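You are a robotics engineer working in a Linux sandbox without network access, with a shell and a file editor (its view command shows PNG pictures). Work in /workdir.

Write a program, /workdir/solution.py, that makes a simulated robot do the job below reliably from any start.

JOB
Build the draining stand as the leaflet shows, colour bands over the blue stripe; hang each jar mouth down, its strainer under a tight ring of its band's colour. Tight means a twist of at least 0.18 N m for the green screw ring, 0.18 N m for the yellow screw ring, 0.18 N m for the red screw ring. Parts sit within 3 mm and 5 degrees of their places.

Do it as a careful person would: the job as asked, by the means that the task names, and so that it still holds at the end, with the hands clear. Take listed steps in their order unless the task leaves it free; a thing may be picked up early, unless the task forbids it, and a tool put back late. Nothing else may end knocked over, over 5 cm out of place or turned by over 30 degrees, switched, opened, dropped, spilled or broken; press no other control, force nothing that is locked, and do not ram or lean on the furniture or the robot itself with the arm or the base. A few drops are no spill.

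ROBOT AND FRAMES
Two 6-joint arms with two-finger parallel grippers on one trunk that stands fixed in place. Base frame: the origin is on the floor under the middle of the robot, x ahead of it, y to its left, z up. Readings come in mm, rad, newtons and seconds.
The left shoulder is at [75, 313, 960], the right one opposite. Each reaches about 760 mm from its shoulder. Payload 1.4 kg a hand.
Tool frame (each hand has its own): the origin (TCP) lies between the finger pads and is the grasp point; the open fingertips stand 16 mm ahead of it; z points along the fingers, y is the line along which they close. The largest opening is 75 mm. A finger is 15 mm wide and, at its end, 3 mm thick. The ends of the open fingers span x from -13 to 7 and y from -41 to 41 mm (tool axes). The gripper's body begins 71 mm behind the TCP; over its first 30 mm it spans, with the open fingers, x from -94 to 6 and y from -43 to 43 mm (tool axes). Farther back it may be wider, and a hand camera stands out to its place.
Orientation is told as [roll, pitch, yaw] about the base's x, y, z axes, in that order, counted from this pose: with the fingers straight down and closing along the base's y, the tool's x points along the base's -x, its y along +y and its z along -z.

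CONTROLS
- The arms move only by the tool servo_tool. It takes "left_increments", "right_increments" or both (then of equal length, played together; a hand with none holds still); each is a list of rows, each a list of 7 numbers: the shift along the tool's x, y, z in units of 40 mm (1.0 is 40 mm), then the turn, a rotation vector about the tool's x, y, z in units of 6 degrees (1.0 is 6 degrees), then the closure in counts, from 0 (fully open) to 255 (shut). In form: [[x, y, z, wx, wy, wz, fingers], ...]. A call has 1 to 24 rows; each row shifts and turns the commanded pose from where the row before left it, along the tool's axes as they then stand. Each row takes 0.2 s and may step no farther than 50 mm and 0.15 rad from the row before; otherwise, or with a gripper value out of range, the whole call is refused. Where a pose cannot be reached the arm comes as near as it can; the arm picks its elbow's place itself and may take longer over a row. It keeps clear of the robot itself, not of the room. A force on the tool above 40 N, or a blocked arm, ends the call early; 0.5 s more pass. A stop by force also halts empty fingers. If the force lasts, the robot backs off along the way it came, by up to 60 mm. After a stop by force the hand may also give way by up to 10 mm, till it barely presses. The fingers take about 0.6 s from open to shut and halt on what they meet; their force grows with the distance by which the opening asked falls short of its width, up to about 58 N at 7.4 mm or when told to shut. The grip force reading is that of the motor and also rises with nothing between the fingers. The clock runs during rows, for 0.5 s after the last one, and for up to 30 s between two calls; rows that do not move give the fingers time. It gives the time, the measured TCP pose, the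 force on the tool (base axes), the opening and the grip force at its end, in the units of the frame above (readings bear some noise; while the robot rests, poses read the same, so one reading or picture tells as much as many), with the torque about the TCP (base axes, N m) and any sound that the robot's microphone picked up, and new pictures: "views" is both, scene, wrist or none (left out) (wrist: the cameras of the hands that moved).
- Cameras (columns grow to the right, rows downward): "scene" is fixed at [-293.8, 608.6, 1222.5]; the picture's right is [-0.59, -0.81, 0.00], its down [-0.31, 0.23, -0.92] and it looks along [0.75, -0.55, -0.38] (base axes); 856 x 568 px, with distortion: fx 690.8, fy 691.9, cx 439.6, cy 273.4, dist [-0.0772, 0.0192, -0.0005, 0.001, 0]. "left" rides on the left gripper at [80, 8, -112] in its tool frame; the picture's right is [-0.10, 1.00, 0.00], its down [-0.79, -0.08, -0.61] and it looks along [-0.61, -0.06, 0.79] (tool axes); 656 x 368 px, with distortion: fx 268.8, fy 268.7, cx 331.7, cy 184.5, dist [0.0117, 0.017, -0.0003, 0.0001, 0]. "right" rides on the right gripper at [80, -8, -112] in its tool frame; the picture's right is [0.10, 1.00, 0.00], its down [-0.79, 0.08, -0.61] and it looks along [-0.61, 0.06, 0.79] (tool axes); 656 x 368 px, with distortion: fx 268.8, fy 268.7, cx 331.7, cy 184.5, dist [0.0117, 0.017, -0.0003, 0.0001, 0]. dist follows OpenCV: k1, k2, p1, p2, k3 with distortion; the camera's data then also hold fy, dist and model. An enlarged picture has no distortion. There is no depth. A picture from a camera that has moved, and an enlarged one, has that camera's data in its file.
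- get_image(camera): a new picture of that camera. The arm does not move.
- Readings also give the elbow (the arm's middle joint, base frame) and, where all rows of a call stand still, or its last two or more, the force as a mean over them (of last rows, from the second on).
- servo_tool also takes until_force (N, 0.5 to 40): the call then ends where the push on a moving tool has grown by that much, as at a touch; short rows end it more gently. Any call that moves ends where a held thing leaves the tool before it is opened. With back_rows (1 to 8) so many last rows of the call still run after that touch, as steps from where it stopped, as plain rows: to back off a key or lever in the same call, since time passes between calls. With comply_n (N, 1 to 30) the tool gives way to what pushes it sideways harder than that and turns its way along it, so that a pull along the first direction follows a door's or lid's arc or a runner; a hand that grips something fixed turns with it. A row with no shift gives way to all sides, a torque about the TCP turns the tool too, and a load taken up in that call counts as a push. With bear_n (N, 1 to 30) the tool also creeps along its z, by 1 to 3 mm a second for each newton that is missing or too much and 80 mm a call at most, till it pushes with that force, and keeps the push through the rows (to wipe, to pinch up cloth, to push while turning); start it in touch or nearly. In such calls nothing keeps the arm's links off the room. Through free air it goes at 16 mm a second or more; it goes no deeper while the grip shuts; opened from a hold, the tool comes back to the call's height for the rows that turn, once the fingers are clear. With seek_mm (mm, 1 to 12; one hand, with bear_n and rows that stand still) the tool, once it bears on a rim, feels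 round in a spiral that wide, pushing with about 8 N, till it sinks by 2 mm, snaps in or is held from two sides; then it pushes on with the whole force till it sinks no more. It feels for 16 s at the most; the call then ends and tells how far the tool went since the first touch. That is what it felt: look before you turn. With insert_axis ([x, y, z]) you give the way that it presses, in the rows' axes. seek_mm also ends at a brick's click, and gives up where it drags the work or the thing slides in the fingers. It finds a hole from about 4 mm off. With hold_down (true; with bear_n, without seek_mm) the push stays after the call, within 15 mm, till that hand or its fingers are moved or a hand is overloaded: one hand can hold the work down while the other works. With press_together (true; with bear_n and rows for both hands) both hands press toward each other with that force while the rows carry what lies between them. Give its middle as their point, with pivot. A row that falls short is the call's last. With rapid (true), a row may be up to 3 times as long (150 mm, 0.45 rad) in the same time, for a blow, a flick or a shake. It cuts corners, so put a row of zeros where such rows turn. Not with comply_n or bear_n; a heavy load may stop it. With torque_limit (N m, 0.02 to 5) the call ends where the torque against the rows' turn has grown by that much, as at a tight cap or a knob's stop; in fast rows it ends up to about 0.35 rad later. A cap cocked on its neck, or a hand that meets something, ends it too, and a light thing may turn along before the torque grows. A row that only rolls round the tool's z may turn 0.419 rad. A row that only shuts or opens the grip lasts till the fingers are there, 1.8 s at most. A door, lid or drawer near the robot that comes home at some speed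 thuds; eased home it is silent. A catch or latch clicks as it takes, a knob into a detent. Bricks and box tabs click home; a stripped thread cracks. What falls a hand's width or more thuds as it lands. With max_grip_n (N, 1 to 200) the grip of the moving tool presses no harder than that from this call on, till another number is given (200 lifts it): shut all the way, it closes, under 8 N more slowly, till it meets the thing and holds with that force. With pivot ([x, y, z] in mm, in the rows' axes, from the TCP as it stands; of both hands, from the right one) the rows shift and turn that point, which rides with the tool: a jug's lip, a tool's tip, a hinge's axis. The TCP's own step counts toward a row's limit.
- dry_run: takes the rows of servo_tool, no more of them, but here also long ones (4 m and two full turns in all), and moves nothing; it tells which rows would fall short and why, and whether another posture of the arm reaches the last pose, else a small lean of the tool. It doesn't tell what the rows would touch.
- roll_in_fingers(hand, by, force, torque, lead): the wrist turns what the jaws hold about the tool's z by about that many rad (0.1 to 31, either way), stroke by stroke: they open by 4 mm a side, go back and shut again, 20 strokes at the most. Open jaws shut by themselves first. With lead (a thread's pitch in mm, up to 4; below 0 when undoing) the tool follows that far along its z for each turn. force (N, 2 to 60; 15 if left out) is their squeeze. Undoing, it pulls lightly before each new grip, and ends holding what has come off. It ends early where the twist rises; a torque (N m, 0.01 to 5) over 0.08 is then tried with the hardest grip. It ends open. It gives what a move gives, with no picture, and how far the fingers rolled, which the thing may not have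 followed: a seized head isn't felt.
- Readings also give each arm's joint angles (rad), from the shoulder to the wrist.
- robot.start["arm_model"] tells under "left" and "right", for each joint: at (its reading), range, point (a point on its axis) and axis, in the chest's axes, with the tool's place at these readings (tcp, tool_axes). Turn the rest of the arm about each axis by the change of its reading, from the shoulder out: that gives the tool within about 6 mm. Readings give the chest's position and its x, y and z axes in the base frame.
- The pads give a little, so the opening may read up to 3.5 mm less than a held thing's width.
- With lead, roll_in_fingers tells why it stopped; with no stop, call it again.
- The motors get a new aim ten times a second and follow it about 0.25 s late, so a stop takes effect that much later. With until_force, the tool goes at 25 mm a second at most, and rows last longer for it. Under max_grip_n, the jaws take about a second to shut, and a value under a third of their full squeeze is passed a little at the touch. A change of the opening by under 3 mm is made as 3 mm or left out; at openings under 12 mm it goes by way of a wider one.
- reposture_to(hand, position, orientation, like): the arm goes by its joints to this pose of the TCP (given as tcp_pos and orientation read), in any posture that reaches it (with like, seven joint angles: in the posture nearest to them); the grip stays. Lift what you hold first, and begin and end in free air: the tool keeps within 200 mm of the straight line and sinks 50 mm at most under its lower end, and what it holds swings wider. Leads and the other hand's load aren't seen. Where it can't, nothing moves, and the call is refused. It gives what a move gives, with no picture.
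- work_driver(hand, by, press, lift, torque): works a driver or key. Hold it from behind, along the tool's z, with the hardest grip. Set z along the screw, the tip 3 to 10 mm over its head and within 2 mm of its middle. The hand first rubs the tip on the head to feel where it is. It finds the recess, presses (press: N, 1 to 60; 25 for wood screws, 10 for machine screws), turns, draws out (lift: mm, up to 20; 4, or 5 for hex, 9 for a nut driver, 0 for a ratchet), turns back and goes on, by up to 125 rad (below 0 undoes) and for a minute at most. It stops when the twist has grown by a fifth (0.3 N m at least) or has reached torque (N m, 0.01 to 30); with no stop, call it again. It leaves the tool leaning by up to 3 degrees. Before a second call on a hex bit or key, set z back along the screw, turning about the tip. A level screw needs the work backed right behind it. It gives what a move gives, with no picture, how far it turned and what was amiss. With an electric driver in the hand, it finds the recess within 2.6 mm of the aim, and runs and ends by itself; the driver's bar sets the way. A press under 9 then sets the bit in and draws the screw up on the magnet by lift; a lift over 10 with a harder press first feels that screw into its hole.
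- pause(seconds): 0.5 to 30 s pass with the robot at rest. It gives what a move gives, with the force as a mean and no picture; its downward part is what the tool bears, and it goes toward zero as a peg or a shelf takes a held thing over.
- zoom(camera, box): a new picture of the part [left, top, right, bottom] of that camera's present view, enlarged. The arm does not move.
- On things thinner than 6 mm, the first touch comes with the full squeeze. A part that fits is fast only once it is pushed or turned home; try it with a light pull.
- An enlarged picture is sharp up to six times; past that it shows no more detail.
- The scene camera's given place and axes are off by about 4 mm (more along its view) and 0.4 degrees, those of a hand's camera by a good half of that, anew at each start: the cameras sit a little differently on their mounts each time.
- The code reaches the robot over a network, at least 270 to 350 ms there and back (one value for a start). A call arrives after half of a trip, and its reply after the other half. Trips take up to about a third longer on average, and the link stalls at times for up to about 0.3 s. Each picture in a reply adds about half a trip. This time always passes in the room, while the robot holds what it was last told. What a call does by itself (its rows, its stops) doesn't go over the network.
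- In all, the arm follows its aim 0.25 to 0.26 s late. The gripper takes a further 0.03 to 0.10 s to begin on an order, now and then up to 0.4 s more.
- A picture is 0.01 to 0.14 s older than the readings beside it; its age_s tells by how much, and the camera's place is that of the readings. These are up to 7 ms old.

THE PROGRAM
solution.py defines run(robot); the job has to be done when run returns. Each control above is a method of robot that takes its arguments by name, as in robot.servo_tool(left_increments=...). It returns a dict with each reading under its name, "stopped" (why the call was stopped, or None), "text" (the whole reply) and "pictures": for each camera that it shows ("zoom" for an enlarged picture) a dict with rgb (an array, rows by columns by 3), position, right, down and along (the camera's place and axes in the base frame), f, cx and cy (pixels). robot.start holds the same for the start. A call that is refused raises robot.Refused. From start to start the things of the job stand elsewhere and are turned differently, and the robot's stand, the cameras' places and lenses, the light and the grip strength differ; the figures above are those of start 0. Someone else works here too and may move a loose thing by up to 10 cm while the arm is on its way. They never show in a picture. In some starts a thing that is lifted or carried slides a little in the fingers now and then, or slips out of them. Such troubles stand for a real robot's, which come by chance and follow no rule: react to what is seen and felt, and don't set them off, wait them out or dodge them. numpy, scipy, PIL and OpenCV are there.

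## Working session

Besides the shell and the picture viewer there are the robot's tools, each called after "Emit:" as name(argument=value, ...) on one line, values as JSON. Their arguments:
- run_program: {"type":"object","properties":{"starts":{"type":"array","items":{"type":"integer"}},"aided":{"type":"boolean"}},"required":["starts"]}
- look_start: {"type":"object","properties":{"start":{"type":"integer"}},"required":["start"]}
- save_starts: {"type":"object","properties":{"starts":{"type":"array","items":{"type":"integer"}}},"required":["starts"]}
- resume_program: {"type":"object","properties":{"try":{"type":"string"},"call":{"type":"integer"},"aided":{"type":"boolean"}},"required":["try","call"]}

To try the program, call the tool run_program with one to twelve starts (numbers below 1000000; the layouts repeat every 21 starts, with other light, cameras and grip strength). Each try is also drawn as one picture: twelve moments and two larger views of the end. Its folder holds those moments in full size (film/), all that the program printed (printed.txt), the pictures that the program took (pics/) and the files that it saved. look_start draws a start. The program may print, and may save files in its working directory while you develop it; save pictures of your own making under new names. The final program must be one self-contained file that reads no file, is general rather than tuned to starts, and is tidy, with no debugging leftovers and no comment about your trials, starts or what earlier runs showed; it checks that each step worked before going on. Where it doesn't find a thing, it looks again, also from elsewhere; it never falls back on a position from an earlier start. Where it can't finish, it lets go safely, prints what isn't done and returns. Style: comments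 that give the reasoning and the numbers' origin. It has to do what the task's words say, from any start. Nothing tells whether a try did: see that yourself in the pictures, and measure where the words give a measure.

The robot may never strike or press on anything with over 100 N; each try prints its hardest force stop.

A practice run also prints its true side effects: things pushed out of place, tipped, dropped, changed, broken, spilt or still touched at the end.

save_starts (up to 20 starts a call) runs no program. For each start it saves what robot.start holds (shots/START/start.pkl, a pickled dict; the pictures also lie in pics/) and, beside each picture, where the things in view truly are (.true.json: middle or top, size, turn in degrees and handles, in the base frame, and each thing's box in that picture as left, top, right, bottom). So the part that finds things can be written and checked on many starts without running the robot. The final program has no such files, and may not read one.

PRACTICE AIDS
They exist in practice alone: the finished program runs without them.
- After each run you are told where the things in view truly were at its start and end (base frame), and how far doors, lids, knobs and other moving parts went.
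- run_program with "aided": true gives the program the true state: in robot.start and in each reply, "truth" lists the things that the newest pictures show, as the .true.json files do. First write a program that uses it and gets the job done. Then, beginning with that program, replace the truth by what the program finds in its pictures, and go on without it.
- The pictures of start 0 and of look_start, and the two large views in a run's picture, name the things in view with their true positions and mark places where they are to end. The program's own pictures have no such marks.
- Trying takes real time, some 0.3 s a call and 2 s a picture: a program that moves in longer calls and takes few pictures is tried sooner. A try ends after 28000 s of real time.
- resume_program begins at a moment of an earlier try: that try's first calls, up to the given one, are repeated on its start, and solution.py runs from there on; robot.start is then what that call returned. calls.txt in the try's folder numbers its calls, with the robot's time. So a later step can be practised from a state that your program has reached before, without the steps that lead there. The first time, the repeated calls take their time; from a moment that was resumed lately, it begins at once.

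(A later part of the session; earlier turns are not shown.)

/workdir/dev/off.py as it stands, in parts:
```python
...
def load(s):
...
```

```bash
cd /workdir; cat dev/src/85_motion.py dev/src/90_handling.py; echo ------; cat solution.py; echo -----; cat dev/devrun.py dev/lib.py
```

```text
# ----------------------------------------------------------------------------------------------------------------
# Moving. The joints are soft, about 0.4 N for each mm that the aim leads the tool, and they stick. So the aim is
# kept track of, each move is corrected by the readings, and a push is simply an aim that lies beyond the touch.
# ----------------------------------------------------------------------------------------------------------------


class Mishap(Exception):
    """Something didn't go as planned; the step is begun again from what can then be seen."""


class Body:
    """Both arms with their cameras."""

    def __init__(self, robot):
        self.robot, self.reply = robot, robot.start
        self.arms = {hand: Arm(hand, robot.start) for hand in HANDS}

    def other(self, arm):
        return self.arms[HANDS[1 - HANDS.index(arm.hand)]]

    def note(self, reply):
        self.reply = reply
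        for hand, arm in self.arms.items():
            arm.angles, arm.width = read_angles(reply, hand), reply[hand + "_grip_width"]
            arm.force = np.array(reply.get(hand + "_mean force", reply[hand + "_ft_force"]))
            arm.torque = np.array(reply[hand + "_torque"])

    def play(self, aims, **options):
        """Leads each arm through its list of aims, a row for each. Returns why it was stopped, if it was."""
        rows = {}
        for arm, path in aims.items():
            tools = links(np.vstack([arm.aim, path]))[3]
            if np.isnan(tools).any():
                raise Mishap("the way leads out of the arm's reach")
            steps = inverse(tools[:-1]) @ tools[1:]
            rows[arm] = np.c_[steps[:, :3, 3] / 40, rotation_vector(steps[:, :3, :3]) / (6 * DEG),
                              np.full(len(steps), arm.closure)]
        for part in np.array_split(np.arange(len(path)), -(-len(path) // 24)):
            self.note(self.robot.servo_tool(**{arm.hand + "_increments": rows[arm][part].tolist() for arm in rows}, **options))
            stopped = self.reply["stopped"]
            for arm in aims:
                arm.aim = arm.angles.copy() if stopped else np.array(aims[arm][part[-1]])
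            if stopped:
                return stopped
        return None

    def move(self, aims):
        """Plays rows that nothing should stop."""
        stopped = self.play(aims)
        if stopped:
            raise Mishap(stopped)

    def follow(self, ways):
        """Takes each arm along the corners of its way, at up to 200 mm a second and gently at both ends."""
        dense, lengths = {}, {}
        for arm, corners in ways.items():
            corners = np.vstack([arm.aim, corners])
            dense[arm] = np.vstack([corners[:1]] + [np.linspace(a, b, 25)[1:] for a, b in zip(corners, corners[1:])])
            lengths[arm] = np.r_[0, np.cumsum(path_length(dense[arm]) + 1e-6)]
            arm.wobble, arm.heading = np.zeros(6), np.tanh((corners[-1] - corners[-2]) / DEG)
        longest = max(length[-1] for length in lengths.values())
        marks = [0.0]
        while marks[-1] < longest:
            marks.append(marks[-1] + min(40, 10 + 0.7 * marks[-1], 4 + 0.45 * (longest - marks[-1])))
        shares = np.minimum(np.array(marks[1:]) / longest, 1)
        self.move({arm: np.c_[tuple(np.interp(shares * lengths[arm][-1], lengths[arm], a) for a in dense[arm].T)]
                   for arm in ways})

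    def nudge(self, arm, change, step=12.0):
        """Shifts the tool along a straight line, and turns it if the change has six numbers."""
        change = np.r_[change, np.zeros(6 - len(change))]
        count = int(max(norm(change[:3]), 150 * norm(change[3:])) / step) + 1
        angles = arm.angles_for(nudged(arm.tool(), np.linspace(0, 1, count + 1)[:, None] * change))
        # A joint that turns round has to be led through its sticking first.
        heading = np.nan_to_num(np.tanh((angles[-1] - angles[-2]) / (0.1 * DEG)))
        turning = (heading - arm.heading) * np.abs(heading)
        arm.heading = arm.heading + turning
        self.move({arm: arm.aim + angles[1:] - angles[0] + STICKING * turning})

    def glide(self, arm, T, within=1.0, point=(0, 0, 0)):
        """Goes straight to a pose, and corrects till this point of the tool reads within so many mm of its place."""
        for attempt in range(7):
            now = arm.tool()
            change = difference(now, T)
            miss = (T - now)[:3] @ np.r_[point, 1]
            if max(norm(miss * [1, 1, 0.6]), 80 * norm(change[3:])) < within:
                break
            self.nudge(arm, change)

    def relax(self, arm):
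        """Takes the aim back to where the tool is, so that it no longer pushes."""
        lead = path_length(np.array([arm.aim, arm.angles]))[0]
        self.move({arm: np.linspace(arm.aim, arm.angles, 2 + int(lead / 10))[1:]})

    def lead(self, arm):
        """How far the aim lies from the tool."""
        return difference(links(arm.angles)[3], links(arm.aim)[3])

    def fingers(self, arm, width):
        """Opens to a width, or shuts with all the force at 0."""
        closure = float(np.clip(round(255 * (1 - width / WIDEST)), 0, 255))
        if closure != arm.closure:
            arm.closure = closure
            self.move({arm: [arm.aim]})

    def stances(self):
        return {hand: Stance(arm) for hand, arm in self.arms.items()}

    def look(self, arms, around=None):
        """New views from the arms' cameras, enlarged round the given points if there are any."""
        self.note(self.robot.pause(seconds=0.5))  # an arm creeps on for a moment after a move
        stances, views = self.stances(), []
        for arm in arms:
            if around is None:
                picture = self.robot.get_image(camera=arm.hand)["pictures"][arm.hand]
            else:
                whole = View(arm.first_picture, arm.hand, stances)
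                pixels = np.clip(whole.project(around), 0, whole.size)
                half = np.minimum(np.maximum(np.ptp(pixels, axis=0) / 2 + 10, whole.size / 12), whole.size / 2)
                middle = np.clip((pixels.min(0) + pixels.max(0)) / 2, half, whole.size - half)
                box = np.r_[middle - half, middle + half].round().astype(int).tolist()
                picture = self.robot.zoom(camera=arm.hand, box=box)["pictures"]["zoom"]
            views.append(View(picture, arm.hand, stances))
        return views


# ----------------------------------------------------------------------------------------------------------------
# Handling things: looking, picking up, setting down and handing over.
# ----------------------------------------------------------------------------------------------------------------

# Postures, in degrees, from which both cameras see the table from many sides while every joint takes very different
# angles, as the calibration needs. On the way between them the hands stay 130 mm above the table.
SURVEY = {
    "left": [(45, 10, 95, 70, 25, 75), (15, 10, 95, 65, -10, -20), (20, -15, 135, 30, 40, 65), (-40, -5, 130, 60, -50, 90),
             (-10, -10, 125, 50, -15, -45), (-25, 0, 115, 40, -5, -5), (-15, 30, 75, 75, 0, -60), (-15, 30, 60, 75, 25, 100)],
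    "right": [(50, 5, 120, 10, 5, 35), (50, 30, 60, 75, 20, 20), (45, 25, 85, 70, 30, 85), (35, 20, 90, 65, -10, -105),
              (55, 0, 125, 55, 50, -75), (-15, 20, 105, 65, -40, 75), (-20, 10, 95, 70, -35, -45), (-20, 5, 110, 55, -15, -50)],
}
RISE = 65.0  # the hand comes down from this high, which brings the finger tips over a standing jar
FINE = [(2, False), (1.5, False), (1.2, False), (0.8, False), (0.6, False), (0.6, False)]
IN_HAND = np.r_[1.5, 0.4, 1.0, np.array([0.7, 2.0, 1.0]) * DEG]  # how sure a gripped part's pose is, in the tool's axes
NUDGED = spread(1.0, 0.05, 0.02, 0.5)  # how much a thing may have been pushed since it was last seen


class Lost(Mishap):
    def __init__(self, thing):
        super().__init__(f"the {thing.kind} isn't where it was")
        self.thing = thing


def best_of(merit):
    return np.unravel_index(merit.argmax(), merit.shape)


def displacement(thing, T):
    """How far T is from the thing's pose: in mm, with a turn counted at the thing's rim."""
    change = difference(thing.pose, T)
    turned = angle_between(thing.pose[:3, 2], T[:3, 2]) if thing.shape.round else norm(change[3:])
    return max(norm(change[:3]), turned * thing.shape.radius)


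class Handler(Body):
    def __init__(self, robot):
        super().__init__(robot)
        self.random = np.random.default_rng(0)
        self.estimate = self.table = None

    @property
    def things(self):
        return self.estimate.things

    def besides(self, *left_out):
        return [thing for thing in self.things if thing not in left_out]

    def survey(self):
        """Looks the table over with both hands' cameras, and returns the views."""
        shots = [(self.robot.start["pictures"], self.stances())]
        for postures in zip(*SURVEY.values()):
            self.follow({arm: [np.array(posture) * DEG] for arm, posture in zip(self.arms.values(), postures)})
            self.play({arm: [arm.aim] for arm in self.arms.values()}, views="wrist")
            shots.append((self.reply["pictures"], self.stances()))
        for hand, arm in self.arms.items():
            arm.white = white_of([pictures[hand] for pictures, _ in shots])
        return [View(pictures[hand], hand, stances) for pictures, stances in shots for hand in HANDS]

    def travel(self, arm, angles, alone=True):
        """Goes to a posture by a free path. If the arm is to work there alone, the other one gets out of the way."""
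        other = self.other(arm)
        if alone and not other.held and np.abs(other.angles - PARKED[other.hand]).max() > 3 * DEG:
            self.travel(other, PARKED[other.hand], False)
        corners = plan_path(arm, angles, self.things, other, self.random)
        if corners is None:
            raise Mishap(f"the {arm.hand} arm finds no free path")
        self.follow({arm: corners[1:]})

    def recognise(self, thing, views):
        """Makes sure that the views show the thing about where it is thought to be, and follows it if it isn't quite
        there. Returns how far off it was."""
        others = self.besides(thing)
        trial = Thing(thing.kind, thing.pose, thing.colour)
        trial.holder = thing.holder
        if thing.holder:
            rounds = [(10, True), (7, True), (5, True), (3, True), (2, False), (1.2, False)]
            merit = agreement(refine(trial, views, others, IN_HAND * [4, 1, 6, 2, 5, 2], rounds))
        else:
            sweep(trial, views, others, spread(2.5, 0.5, 0.1, 0.8))
            merit = agreement(refine(trial, views, others, LEVEL, [(1.5, False), (1.5, False)])) + 0.05
            fits = fit_guess(thing.kind, thing.colour, thing.pose, views, others)
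            merit, trial = max([(merit + 0.05, trial)] + fits, key=lambda fit: fit[0])
        self.trace("recognise", thing, trial, merit, views)
        if merit < FOUND:
            raise Lost(thing)
        off = displacement(thing, trial.pose)
        if off > 1.5:
            thing.pose = trial.pose
            self.estimate.add(thing, IN_HAND if thing.holder else uncertainty_of(thing, self.things))
        return off

    def measure(self, arms, things, around):
        """Fits the things, and the arms' wobble, to pictures that are enlarged round the given points."""
        views = self.look(arms, around)
        for thing in things:
            self.estimate.loosen(thing, IN_HAND / 3 if thing.holder else NUDGED)
        seen = self.estimate.adjust(views, things, FINE)
        for hand, stance in views[0].stances.items():
            self.arms[hand].wobble = stance.wobble
        self.trace("measure", things, seen, views)

    def watch(self, arm, marks, tools):
        """Brings the other arm's camera to where it sees the marks while this arm goes through these tool poses.
        Returns the arms whose cameras are then of use."""
        other = self.other(arm)
        busy = [arm.balls(arm.angles_for(T), arm.width) for T in tools]
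        sight = unit(marks.mean(0) - (tools[-1] @ arm.lens)[:3, 3])
        angles = None if other.held else vantage(other, marks, self.things, busy, self.random, across=sight)
        if angles is None:
            return [arm]
        self.fingers(other, WIDEST)
        self.travel(other, angles, False)
        return [arm, other]

    def sink(self, arm, T, push):
        """Lowers the tool toward T, till it is there or the aim has gone push mm farther than the tool. Returns how
        far above T it then is."""
        slack = self.lead(arm)[2]
        while True:
            change = difference(arm.tool(), T)
            short = -change[2]
            if short < 0.5 or slack - self.lead(arm)[2] > push:
                return short
            change[2] = -np.clip(short + 1, 3, 6)
            self.nudge(arm, change, 4)

    def trace(self, *what):
        pass

    def close_on(self, arm, thing, width):
        """Shuts the fingers and makes sure that they hold something of the right width."""
        self.fingers(arm, 0)
        if not width - 4.5 < arm.width < width + 3:
            raise Lost(thing)
        if thing.holder:
            thing.holder.held = None
        thing.pose, thing.holder = inverse(arm.tool()) @ thing.place(), arm
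        arm.held, arm.held_width = thing, width
        self.estimate.add(thing, IN_HAND)

    def pick(self, arm, thing, grip):
        """Picks a thing up by a grip, which is given in the frame that the thing has now."""
        self.fingers(arm, grip.openings)
        self.travel(arm, arm.angles_for(shifted(thing.pose @ grip.poses, RISE * UP)))
        aimed = thing.pose @ grip.poses
        if self.recognise(thing, self.look([arm])) > 12:
            raise Mishap(f"the {thing.kind} has moved")
        self.measure([arm], [thing], carry(thing.pose, thing.shape.corners))
        tool = nearest(twins(thing.kind, thing.pose, 2) @ grip.poses, aimed)
        self.glide(arm, shifted(tool, 0.7 * RISE * UP), 3)
        self.glide(arm, shifted(tool, 5 * UP), 1.5)
        self.glide(arm, tool, 0.8, (0, 0, 12))
        self.close_on(arm, thing, grip.widths)
        self.nudge(arm, RISE * UP, 8)

    def let_go(self, arm, T, uncertainty):
        """Opens the fingers by 5 mm a side, once the arm no longer pushes, and goes straight up."""
        thing = arm.held
        self.relax(arm)
        arm.held, thing.holder, thing.pose = None, None, T
        self.estimate.add(thing, uncertainty)
        self.fingers(arm, arm.held_width + 10)
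        self.nudge(arm, 12 * UP, 6)
        self.nudge(arm, (RISE - 12) * UP)


def nearest(poses, T):
    change = difference(T, poses)
    return poses[(norm(change[:, :3]) + 100 * norm(change[:, 3:])).argmin()]
------
import sys; sys.path.insert(0,'/workdir/dev')
from devrun import *
def carry_to(w,arm,thing,target,goals,depth,marks,ignore=()):
    G=GRIPS[thing.kind]; P=twins(thing.kind,thing.pose)
    a=merits(arm,P,G,w.things,RISE); b=merits(arm,goals(),G,w.besides(thing,*ignore),RISE)
    i,j=best_of(a+b.max(0)); k=b[:,j].argmax(); say(w,'grip',a[i,j],b[k,j],G.widths[j],G.poses[j][:3,2])
    thing.pose=P[i]; w.pick(arm,thing,G[j]); say(w,'width',arm.width)
    w.recognise(thing,w.look([arm]))
    tool=lambda: goals()[k]@inverse(thing.pose)
    w.travel(arm,arm.angles_for(shifted(tool(),(depth+25)*UP)))
    eyes=w.watch(arm,marks(),[arm.tool(),tool()])
    v=w.look(eyes)
    for t in target+[thing]: w.recognise(t,v)
    for h in (depth+12,depth+4):
        w.measure(eyes,[thing]+target,np.vstack([marks()+d for d in ((12,12,-10),(-12,-12,-10),(0,0,h+30))]))
        say(w,'in tool',(difference(inverse(G.poses[j]),thing.pose)*SS).round(1),'off',(difference(thing.place(),goals()[k])*SS).round(1))
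        w.glide(arm,shifted(tool(),h*UP),.6,thing.pose[:3,3])
    say(w,'short',w.sink(arm,tool(),9),(difference(arm.tool(),tool())*SS).round(1))
    for n in range(5):
        w.nudge(arm,-6*UP); w.note(w.robot.pause(seconds=1)); say(w,'press',(difference(arm.tool(),tool())*SS).round(1),'lead',(w.lead(arm)*SS).round(1),arm.force,arm.torque)
    w.let_go(arm,goals()[k],spread(1,2,1,1))
    w.recognise(thing,w.look(eyes)); say(w,truth(w,thing.kind,'dish'))
def run(robot):
    w=restore(Handler,robot,'/workdir/runs/010_start0/state_survey.pkl')
    for a in w.arms.values(): a.heading=np.zeros(6)
    dish,bar=w.estimate.all('dish')[0],w.estimate.all('bar')[0]
    arm=w.arms['left']; legs=w.estimate.all('leg')
    for leg,x in zip(legs,ENDS[::-1]):
        carry_to(w,arm,leg,[dish],lambda: twins('leg',dish.pose@pose((x,0,DISH_FLOOR+LEG_HALF))),20,lambda: carry(dish.pose,rectangle(6,26,SOCKET_TOP,x,step=12)[:,:3]))
    save(w,'legs')
    carry_to(w,arm,bar,legs,lambda: (dish.pose@pose((0,0,DISH_FLOOR+LEG_HALF+LEG_SHOULDER+BAR_HALF)))[None],14,lambda: np.vstack([carry(l.pose,rectangle(3.5,12,LEG_HALF,step=8)[:,:3]) for l in legs]))
    save(w,'bar')
-----
"""development harness: counts calls, traces fits, compares with the truth, saves checkpoints"""
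import lib
from lib import *
import pickle,time,sys,traceback
KINDS={'drip dish':'dish','holed bar':'bar','stand leg':'leg','sprouting jar':'jar','mesh strainer':'strainer','draining stand parts board':'board','draining stand leaflet':'leaflet','napkin':'cloth'}
SS=np.array([1,1,1,1/DEG,1/DEG,1/DEG])
class Spy:
    def __init__(s,robot,n=0): s.r=robot; s.n=n; s.start=robot.start; s.Refused=robot.Refused; s.truth=robot.start.get('truth',[]); s.t=0; s.log=open('trace.txt','w',buffering=1)
    def __getattr__(s,k):
        f=getattr(s.r,k)
        def g(**kw):
            r=f(**kw); s.n+=1
            if r.get('truth'): s.truth=r['truth']
            s.t=r.get('time',s.t)
            o={a:b for a,b in kw.items() if 'increments' not in a}
            for h in HANDS:
                if h+'_increments' in kw or kw.get('hand')==h:
                    R=np.array(kw.get(h+'_increments',[[0]*7]))
                    s.log.write('%d %.0fs %s %s rows %d sum %s grip %d -> p %s w %.1f f %s t %s %s\n'%(s.n,s.t,k,h[0],len(R),(R[:,:6].sum(0)*[40,40,40,6,6,6]).round(1),R[-1,6],r[h+'_tcp_pos'],r[h+'_grip_width'],r.get(h+'_mean force',r[h+'_ft_force']),r[h+'_torque'],o or ''))
            if r.get('stopped') or 'sound' in r or 'short' in r.get('text',''): 
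                m=[l for l in r['text'].split('\n') if not l.startswith(('left','right','chest','time','truth'))]; s.log.write('   !! %s\n'%m); print('   !!',s.n,m,flush=True)
            return r
        return g
def overlay(v,things,others):
    im=v.image.copy()
    for s in sightings([v],things,others):
        for q,sd in zip(s.locate()[1],s.side): cv2.circle(im,tuple((q*16).astype(int)),16,(255,0,255) if sd else (0,255,255),-1,cv2.LINE_AA,4)
    return im
def say(w,*a):
    t='[%d %.0fs] '%(w.robot.n,w.robot.t)+' '.join(map(str,a)); print(t,flush=True); w.robot.log.write('# '+t+'\n')
def trace(w,what,*a):
    if what=='recognise':
        thing,trial,merit,views=a; say(w,'recognise',thing.kind,'held' if thing.holder else thing.pose[:3,3].round(),'merit %.2f'%merit,(difference(thing.pose,trial.pose)*SS).round(1))
        for v in views: cv2.imwrite('r%04d%s%s.jpg'%(w.robot.n,thing.kind[:3],v.stance.arm.hand[0]),overlay(v,[trial],w.besides(thing))[...,::-1])
        keep(w,'r%04d%s'%(w.robot.n,thing.kind[:3]),views,[thing])
    elif what=='measure':
        things,seen,views=a
        say(w,'measure',' '.join('%s:%s %d %.0f%%'%(s.view.stance.arm.hand[0],s.thing.kind,len(s.edges),100*(s.misses()<s.reach/2.5).mean()) for s in seen),'wob',*[(v.stance.wobble*SS).round(1) for v in views])
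        for v in views: cv2.imwrite('m%04d%s.jpg'%(w.robot.n,v.stance.arm.hand[0]),overlay(v,things,w.things)[...,::-1])
        keep(w,'m%04d'%w.robot.n,views,things)
    else: say(w,what,*a)
KEEP=True
def keep(w,name,views,things):
    if KEEP:
        maps=[v.maps for v in views]
        for v in views: v.maps={}
        pickle.dump((views,things,w.estimate,w.table),open(name+'.pkl','wb'))
        for v,m in zip(views,maps): v.maps=m
_note=lib.Body.note
def note(w,reply):
    _note(w,reply)
_play=lib.Body.play
def play(w,aims,**o):
    r=_play(w,aims,**o)
    with open('lag.txt','a') as f:
        for a in aims: f.write(' '.join(map(str,[w.robot.n,HANDS.index(a.hand),*a.aim,*a.angles,*a.force,*a.torque]))+'\n')
    return r
lib.Body.play=play
lib.Handler.trace=trace
def save(w,name):
    d={k:v for k,v in w.__dict__.items() if k not in('robot','reply')}; d['n']=w.robot.n
    pickle.dump(d,open('state_%s.pkl'%name,'wb')); say(w,'saved',name)
def restore(cls,robot,path):
    d=pickle.load(open(path,'rb')); w=cls.__new__(cls); w.robot=Spy(robot,d.pop('n')); w.__dict__.update(d); w.reply=robot.start
    return w
def truth(w,*kinds):
    return [(t['name'][:14],t['centre'],t.get('yaw'),t.get('tilt')) for t in w.robot.truth if any(k in t['name'] for k in kinds)]
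"""loads the source modules into one namespace for offline work"""
import glob,os
os.environ['OPENBLAS_NUM_THREADS']='1'
for _f in sorted(glob.glob('/workdir/dev/src/*.py')): exec(compile(open(_f).read(),_f,'exec'))
np.set_printoptions(precision=2,suppress=True,linewidth=200)
```

View /workdir/start0/pics/000_scene.png

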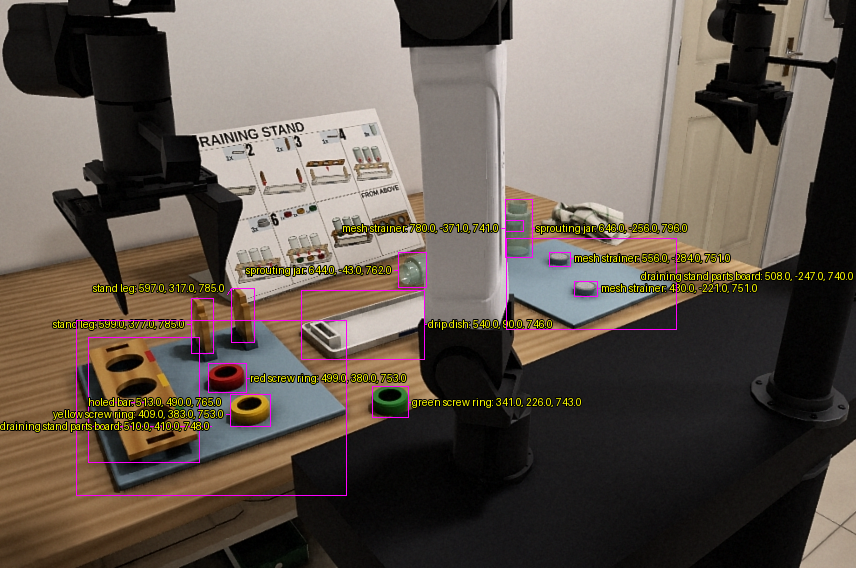

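```bash
cd /workdir; ls view survey shots | head -80; ls runs; cat shots/0/pics/000_scene.true.json 2>/dev/null | head -c 5000; ls shots/0 shots/0/pics
```

```text
shots:
0
1
10
11
12
13
14
15
16
17
18
19
2
20
3
4
5
6
7
8
9

survey:
008_start0.pkl
008_start1.pkl
008_start10.pkl
008_start11.pkl
008_start2.pkl
008_start3.pkl
008_start4.pkl
008_start5.pkl
008_start6.pkl
008_start7.pkl
008_start8.pkl
008_start9.pkl

view:
a.png
b.png
c.png
m_left.png
m_right.png
003_start0
004_start0
005_start0
005_start14
005_start8
005_start9
006_start0
006_start2
006_start9
007_start0
008_start0
008_start1
008_start10
008_start11
008_start2
008_start3
008_start4
008_start5
008_start6
008_start7
008_start8
008_start9
009_start0
010_start0
011_start0
{"time_s": 0.0, "things": [{"name": "drip dish", "centre": [540.0, 90.0, 746.0], "size": [282.0, 108.0, 23.0], "yaw": -90.0, "tilt": 0, "foot_top_z": [735.0, 758.0], "box": [301, 290, 424, 359]}, {"name": "holed bar", "centre": [513.0, 490.0, 765.0], "size": [276.0, 74.0, 8.0], "yaw": -2.0, "tilt": 0, "foot_top_z": [761.0, 769.0], "box": [88, 337, 199, 462]}, {"name": "stand leg", "centre": [599.0, 377.0, 785.0], "size": [10.0, 50.0, 81.0], "yaw": -92.0, "tilt": 0, "foot_top_z": [745.0, 826.0], "box": [191, 298, 213, 353]}, {"name": "stand leg", "centre": [597.0, 317.0, 785.0], "size": [10.0, 50.0, 81.0], "yaw": -92.0, "tilt": 0, "foot_top_z": [745.0, 826.0], "box": [231, 288, 254, 342]}, {"name": "sprouting jar", "centre": [425.0, 72.0, 786.0], "size": [56.0, 56.0, 102.0], "yaw": -129.0, "tilt": 0, "foot_top_z": [735.0, 837.0]}, {"name": "mesh strainer", "centre": [556.0, -284.0, 751.0], "size": [38.0, 38.0, 13.0], "yaw": -175.0, "tilt": 0, "foot_top_z": [745.0, 758.0], "box": [549, 252, 570, 266]}, {"name": "sprouting jar", "centre": [646.0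, -256.0, 796.0], "size": [56.0, 56.0, 102.0], "yaw": 46.0, "tilt": 0, "foot_top_z": [745.0, 847.0], "box": [505, 199, 532, 257]}, {"name": "mesh strainer", "centre": [780.0, -371.0, 741.0], "size": [38.0, 38.0, 13.0], "yaw": 47.0, "tilt": 0, "foot_top_z": [735.0, 748.0], "box": [505, 220, 523, 231]}, {"name": "sprouting jar", "centre": [644.0, -43.0, 762.0], "size": [56.0, 56.0, 102.0], "yaw": 4.0, "tilt": 90, "foot_top_z": [724.0, 801.0], "box": [398, 252, 426, 287]}, {"name": "mesh strainer", "centre": [430.0, -221.0, 751.0], "size": [38.0, 38.0, 13.0], "yaw": -97.0, "tilt": 0, "foot_top_z": [745.0, 758.0], "box": [574, 281, 597, 296]}, {"name": "green screw ring", "centre": [341.0, 226.0, 743.0], "size": [46.0, 46.0, 16.0], "yaw": -156.0, "tilt": 0, "foot_top_z": [735.0, 751.0], "box": [372, 386, 408, 417]}, {"name": "yellow screw ring", "centre": [409.0, 383.0, 753.0], "size": [46.0, 46.0, 16.0], "yaw": -92.0, "tilt": 0, "foot_top_z": [745.0, 761.0], "box": [230, 394, 270, 426]}, {"name": "red screw ring", "centre": [499.0, 380.0, 753.0], "size": [46.0, 46.0, 16.0], "yaw": -92.0, "tilt": 0, "foot_top_z": [745.0, 761.0], "box": [208, 363, 246, 392]}, {"name": "draining stand parts board", "centre": [510.0, 410.0, 748.0], "size": [270.0, 300.0, 26.0], "yaw": -92.0, "tilt": 0, "foot_top_z": [735.0, 761.0], "box": [76, 320, 346, 495]}, {"name": "draining stand parts board", "centre": [508.0, -247.0, 740.0], "size": [270.0, 300.0, 10.0], "yaw": -88.0, "tilt": 0, "foot_top_z": [735.0, 745.0], "box": [506, 238, 676, 329]}]}shots/0:
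pics
start.pkl

shots/0/pics:
000_left.json
000_left.png
000_left.true.json
000_right.json
000_right.png
000_right.true.json
000_scene.json
000_scene.png
000_scene.true.json
```

```bash
cd /workdir; ls runs/003_start0 runs/003_start0/pics | head -60; ls runs/004_start0/pics | head -30; ls pics | head; cat dev/mont.py
```

```text
runs/003_start0:
calls.txt
film
film.png
pics
printed.txt
solution.py
z_a.png
z_b.png
z_c.png
z_d.png
z_e.png
z_f.png
z_g.png

runs/003_start0/pics:
000_left.json
000_left.png
000_right.json
000_right.png
000_scene.json
000_scene.png
001_zoom.json
001_zoom.png
002_zoom.json
002_zoom.png
003_zoom.json
003_zoom.png
004_zoom.json
004_zoom.png
005_zoom.json
005_zoom.png
006_zoom.json
006_zoom.png
007_zoom.json
007_zoom.png
009_zoom.json
009_zoom.png
010_left.json
010_left.png
000_left.json
000_left.png
000_right.json
000_right.png
000_scene.json
000_scene.png
import sys,cv2,numpy as np
# mont.py cols height files...
cols,h=int(sys.argv[1]),int(sys.argv[2]); ims=[]
for f in sys.argv[3:]:
    im=cv2.imread(f); s=h/im.shape[0]; s=min(s,h*1.8/im.shape[1]); im=cv2.resize(im,None,fx=s,fy=s,interpolation=cv2.INTER_AREA if s<1 else cv2.INTER_CUBIC)
    cv2.putText(im,f.split('/')[-1][:-4],(3,12),0,.4,(0,0,255),1); ims.append(np.pad(im,((0,h-im.shape[0]),(0,2),(0,0))))
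rows=[np.hstack(ims[i:i+cols]) for i in range(0,len(ims),cols)]; W=max(r.shape[1] for r in rows)
cv2.imwrite('/workdir/view/a.png',np.vstack([np.pad(r,((0,2),(0,W-r.shape[1]),(0,0))) for r in rows]))
```

```bash
cd /workdir/dev; python mont.py 2 420 ../runs/003_start0/z_a.png ../runs/003_start0/z_b.png ../runs/003_start0/z_c.png ../runs/003_start0/z_d.png
```

```text
(no output)
```

View /workdir/view/a.png

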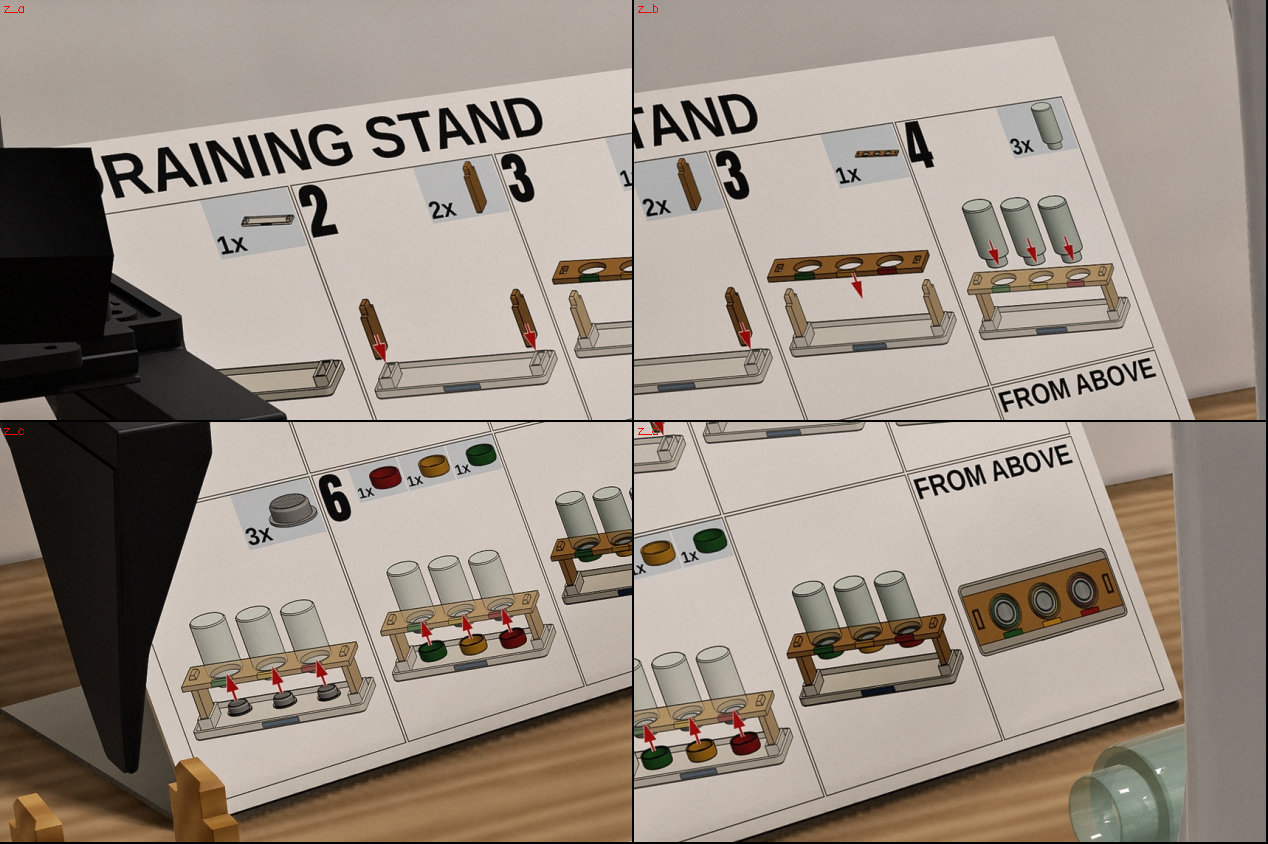

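```bash
cd /workdir/dev; cat rig.py t_first.py; python - <<'E'
import json,glob,numpy as np
for s in range(21):
    T={}
    for f in glob.glob(f'/workdir/shots/{s}/pics/*.true.json'):
        for t in json.load(open(f))['things']: T[(t['name'],tuple(t['centre']))]=t
    o=[]
    for (n,c),t in sorted(T.items()):
        if any(k in n for k in('dish','jar','strainer','green')):
            d=min(np.hypot(c[0]-60,c[1]-y) for y in(300,-300))
            o.append('%s%d,%d%s%s'%({'d':'D','s':'J','m':'s','g':'G'}[n[0]],c[0],c[1],('/y%d'%t['yaw'] if n[0]=='d' else '/t%d'%t['tilt'] if t['tilt'] else ''),'!%d'%d if d>640 else ''))
    print(s,' '.join(o))
E
```

```text
from lib import *
import pickle
class Rig:
    def __init__(s,robot):
        s.robot=robot; s.r=robot.start; s.cmd={h:read_angles(s.r,h) for h in HANDS}; s.grip={h:0 for h in HANDS}
    def go(s,goal,still=0,n=None,**o):
        if n is None:
            n=1
            for h,a in goal.items():
                T=links(np.linspace(s.cmd[h],a,21))[3]; d=difference(T[:-1],T[1:])
                n=max(n,int(np.ceil(20*max(norm(d[:,:3]).max()/42,norm(d[:,3:]).max()/.13))))
        rows={}
        for h,a in goal.items():
            T=links(np.vstack([np.linspace(s.cmd[h],a,n+1)]+[a]*still))[3]; D=inverse(T[:-1])@T[1:]
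            rows[h]=np.c_[D[:,:3,3]/40,rotation_vector(D[:,:3,:3])/DEG/6,np.full(len(D),s.grip[h])].tolist(); s.cmd[h]=np.array(a)
        N=n+still
        for i in range(0,N,24):
            s.r=s.robot.servo_tool(**{h+'_increments':rows[h][i:i+24] for h in rows},**(o if i+24>=N else {}))
            if s.r['stopped']: print('STOP',s.r['stopped'])
        s.r['cmd']=dict(s.cmd)
        return s.r
SURVEY={'left':[[45,10,95,70,25,75],[15,10,95,65,-10,-20],[20,-15,135,30,40,65],[-40,-5,130,60,-50,90],[-10,-10,125,50,-15,-45],[-25,0,115,40,-5,-5],[-15,30,75,75,0,-60],[-15,30,60,75,25,100]],
'right':[[50,5,120,10,5,35],[50,30,60,75,20,20],[45,25,85,70,30,85],[35,20,90,65,-10,-105],[55,0,125,55,50,-75],[-15,20,105,65,-40,75],[-20,10,95,70,-35,-45],[-20,5,110,55,-15,-50]]}
from off import *
import lib
lib.FOUND=.2
def report(s,est,tr,t0):
    # compare in the frame that fits the truth best
    A=[];B=[]
    for th in est.things:
        if th.kind in('dish','bar','board','ring'):
            t=min((t for t in tr if t['kind']==th.kind),key=lambda t:norm(th.pose[:3,3]-t['centre'])); A.append(th.pose[:2,3]); B.append(t['centre'][:2])
    A,B=np.array(A)@[1,1j],np.array(B)@[1,1j]; r=((B-B.mean())*np.conj(A-A.mean())).sum(); r/=abs(r); d=B.mean()-r*A.mean(); G=pose([d.real,d.imag,0])@turn(2,np.angle(r))
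    o='';last=0
    for th in est.things:
        v=versus(Thing(th.kind,G@th.pose),tr); o+=(' '+th.kind[:4]+' ' if th.kind!=last else ',')+'%.0f'%(100*getattr(th,'merit',0))+('' if v[0]<2.5 and v[1]<3 else '[%.0f %.0f%s]'%v); last=th.kind
    print(s,'%.0fs'%(time.time()-t0),'g %.0f %.1f'%(abs(B.mean()-A.mean()),np.angle(r)/DEG),o,flush=True)
if __name__=='__main__':
  for s in map(int,sys.argv[1:]):
    arms,views,tr=load(s); t0=time.time(); est,table=first_estimate(arms,views); report(s,est,tr,t0)
0 D540,90/y-90 G341,226 s430,-221 s556,-284 s780,-371!723 J425,72 J644,-43/t90 J646,-256
1 D403,39/y-90 G264,252 s267,-58 s303,98 s304,-335 J448,-374 J519,-199 J592,-356
2 D440,140/y-90 G263,268 s336,-358 s570,-200/t26 s609,-340 J311,2 J349,-224 J349,-92
3 D497,35/y-89 G377,8 s313,-134 s557,-333 s620,-284/t25 J414,-181 J544,-446 J670,-147/t65
4 D407,143/y-100 G538,307/t20 s273,-58 s296,-228 s436,-373 J290,-132 J392,-89 J552,212
5 D407,94/y-81 G309,322 s480,-245 s590,-200 s665,-276 J279,-20/t90 J425,-344 J508,-36/t90
6 D525,186/y-96 G370,226 s505,-364 s654,109 s655,-183/t32 J364,-262 J534,-172 J550,-340/t90
7 D491,71/y-91 G379,262 s310,-226 s368,-4 s408,-399/t29 J494,-175 J610,43 J647,-204/t90
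8 D538,42/y-94 G419,165 s358,-262 s360,85 s456,-226 J387,-153 J413,-53 J639,-201
9 D490,140/y-90 G604,184 s314,72 s321,152 s621,-82 J373,-33 J409,-348/t90 J535,-85
10 D472,40/y-96 G507,503 s331,70 s403,-204 s738,-368!681 J309,-14 J446,-384 J603,-108
11 D483,49/y-83 G363,282 s320,-256 s406,-442/t29 s465,-216 J323,-186 J527,-316 J611,-70
12 D454,142/y-82 G330,332/t21 s302,-143/t37 s548,-169 s657,-361 J413,-382/t90 J546,-75 J640,-217
13 D492,85/y-91 G418,275 s339,-34 s387,144 s423,-386/t36 J407,-239 J597,1 J666,-142/t90
14 D540,40/y-90 G438,-72 s367,-198 s434,-348 s650,-86 J441,-450/t11 J656,-223 J744,-335/t90!684
15 D511,174/y-84 G393,250 s381,148 s383,-80/t28 s566,-225 J388,-252 J562,-363/t90 J662,263
16 D443,38/y-101 s268,-130/t42 s526,-354 s569,-154/t29 J248,-53 J391,-451 J495,-270
17 D527,44/y-86 G381,296 s418,-283 s420,40 s586,-170 J381,-160 J643,53 J743,-246/t90!685
18 D488,44/y-88 G331,43 s312,-56 s356,-431 s536,-168 J411,-240 J426,-333 J611,-9
19 D469,142/y-83 G320,352 s313,-234/t37 s345,-44 s476,-265 J573,-270 J601,5 J685,-167/t90
20 D420,42/y-94 G306,101 s260,-5 s281,-359 s409,-416 J258,-214 J490,-375 J628,-367/t90
```

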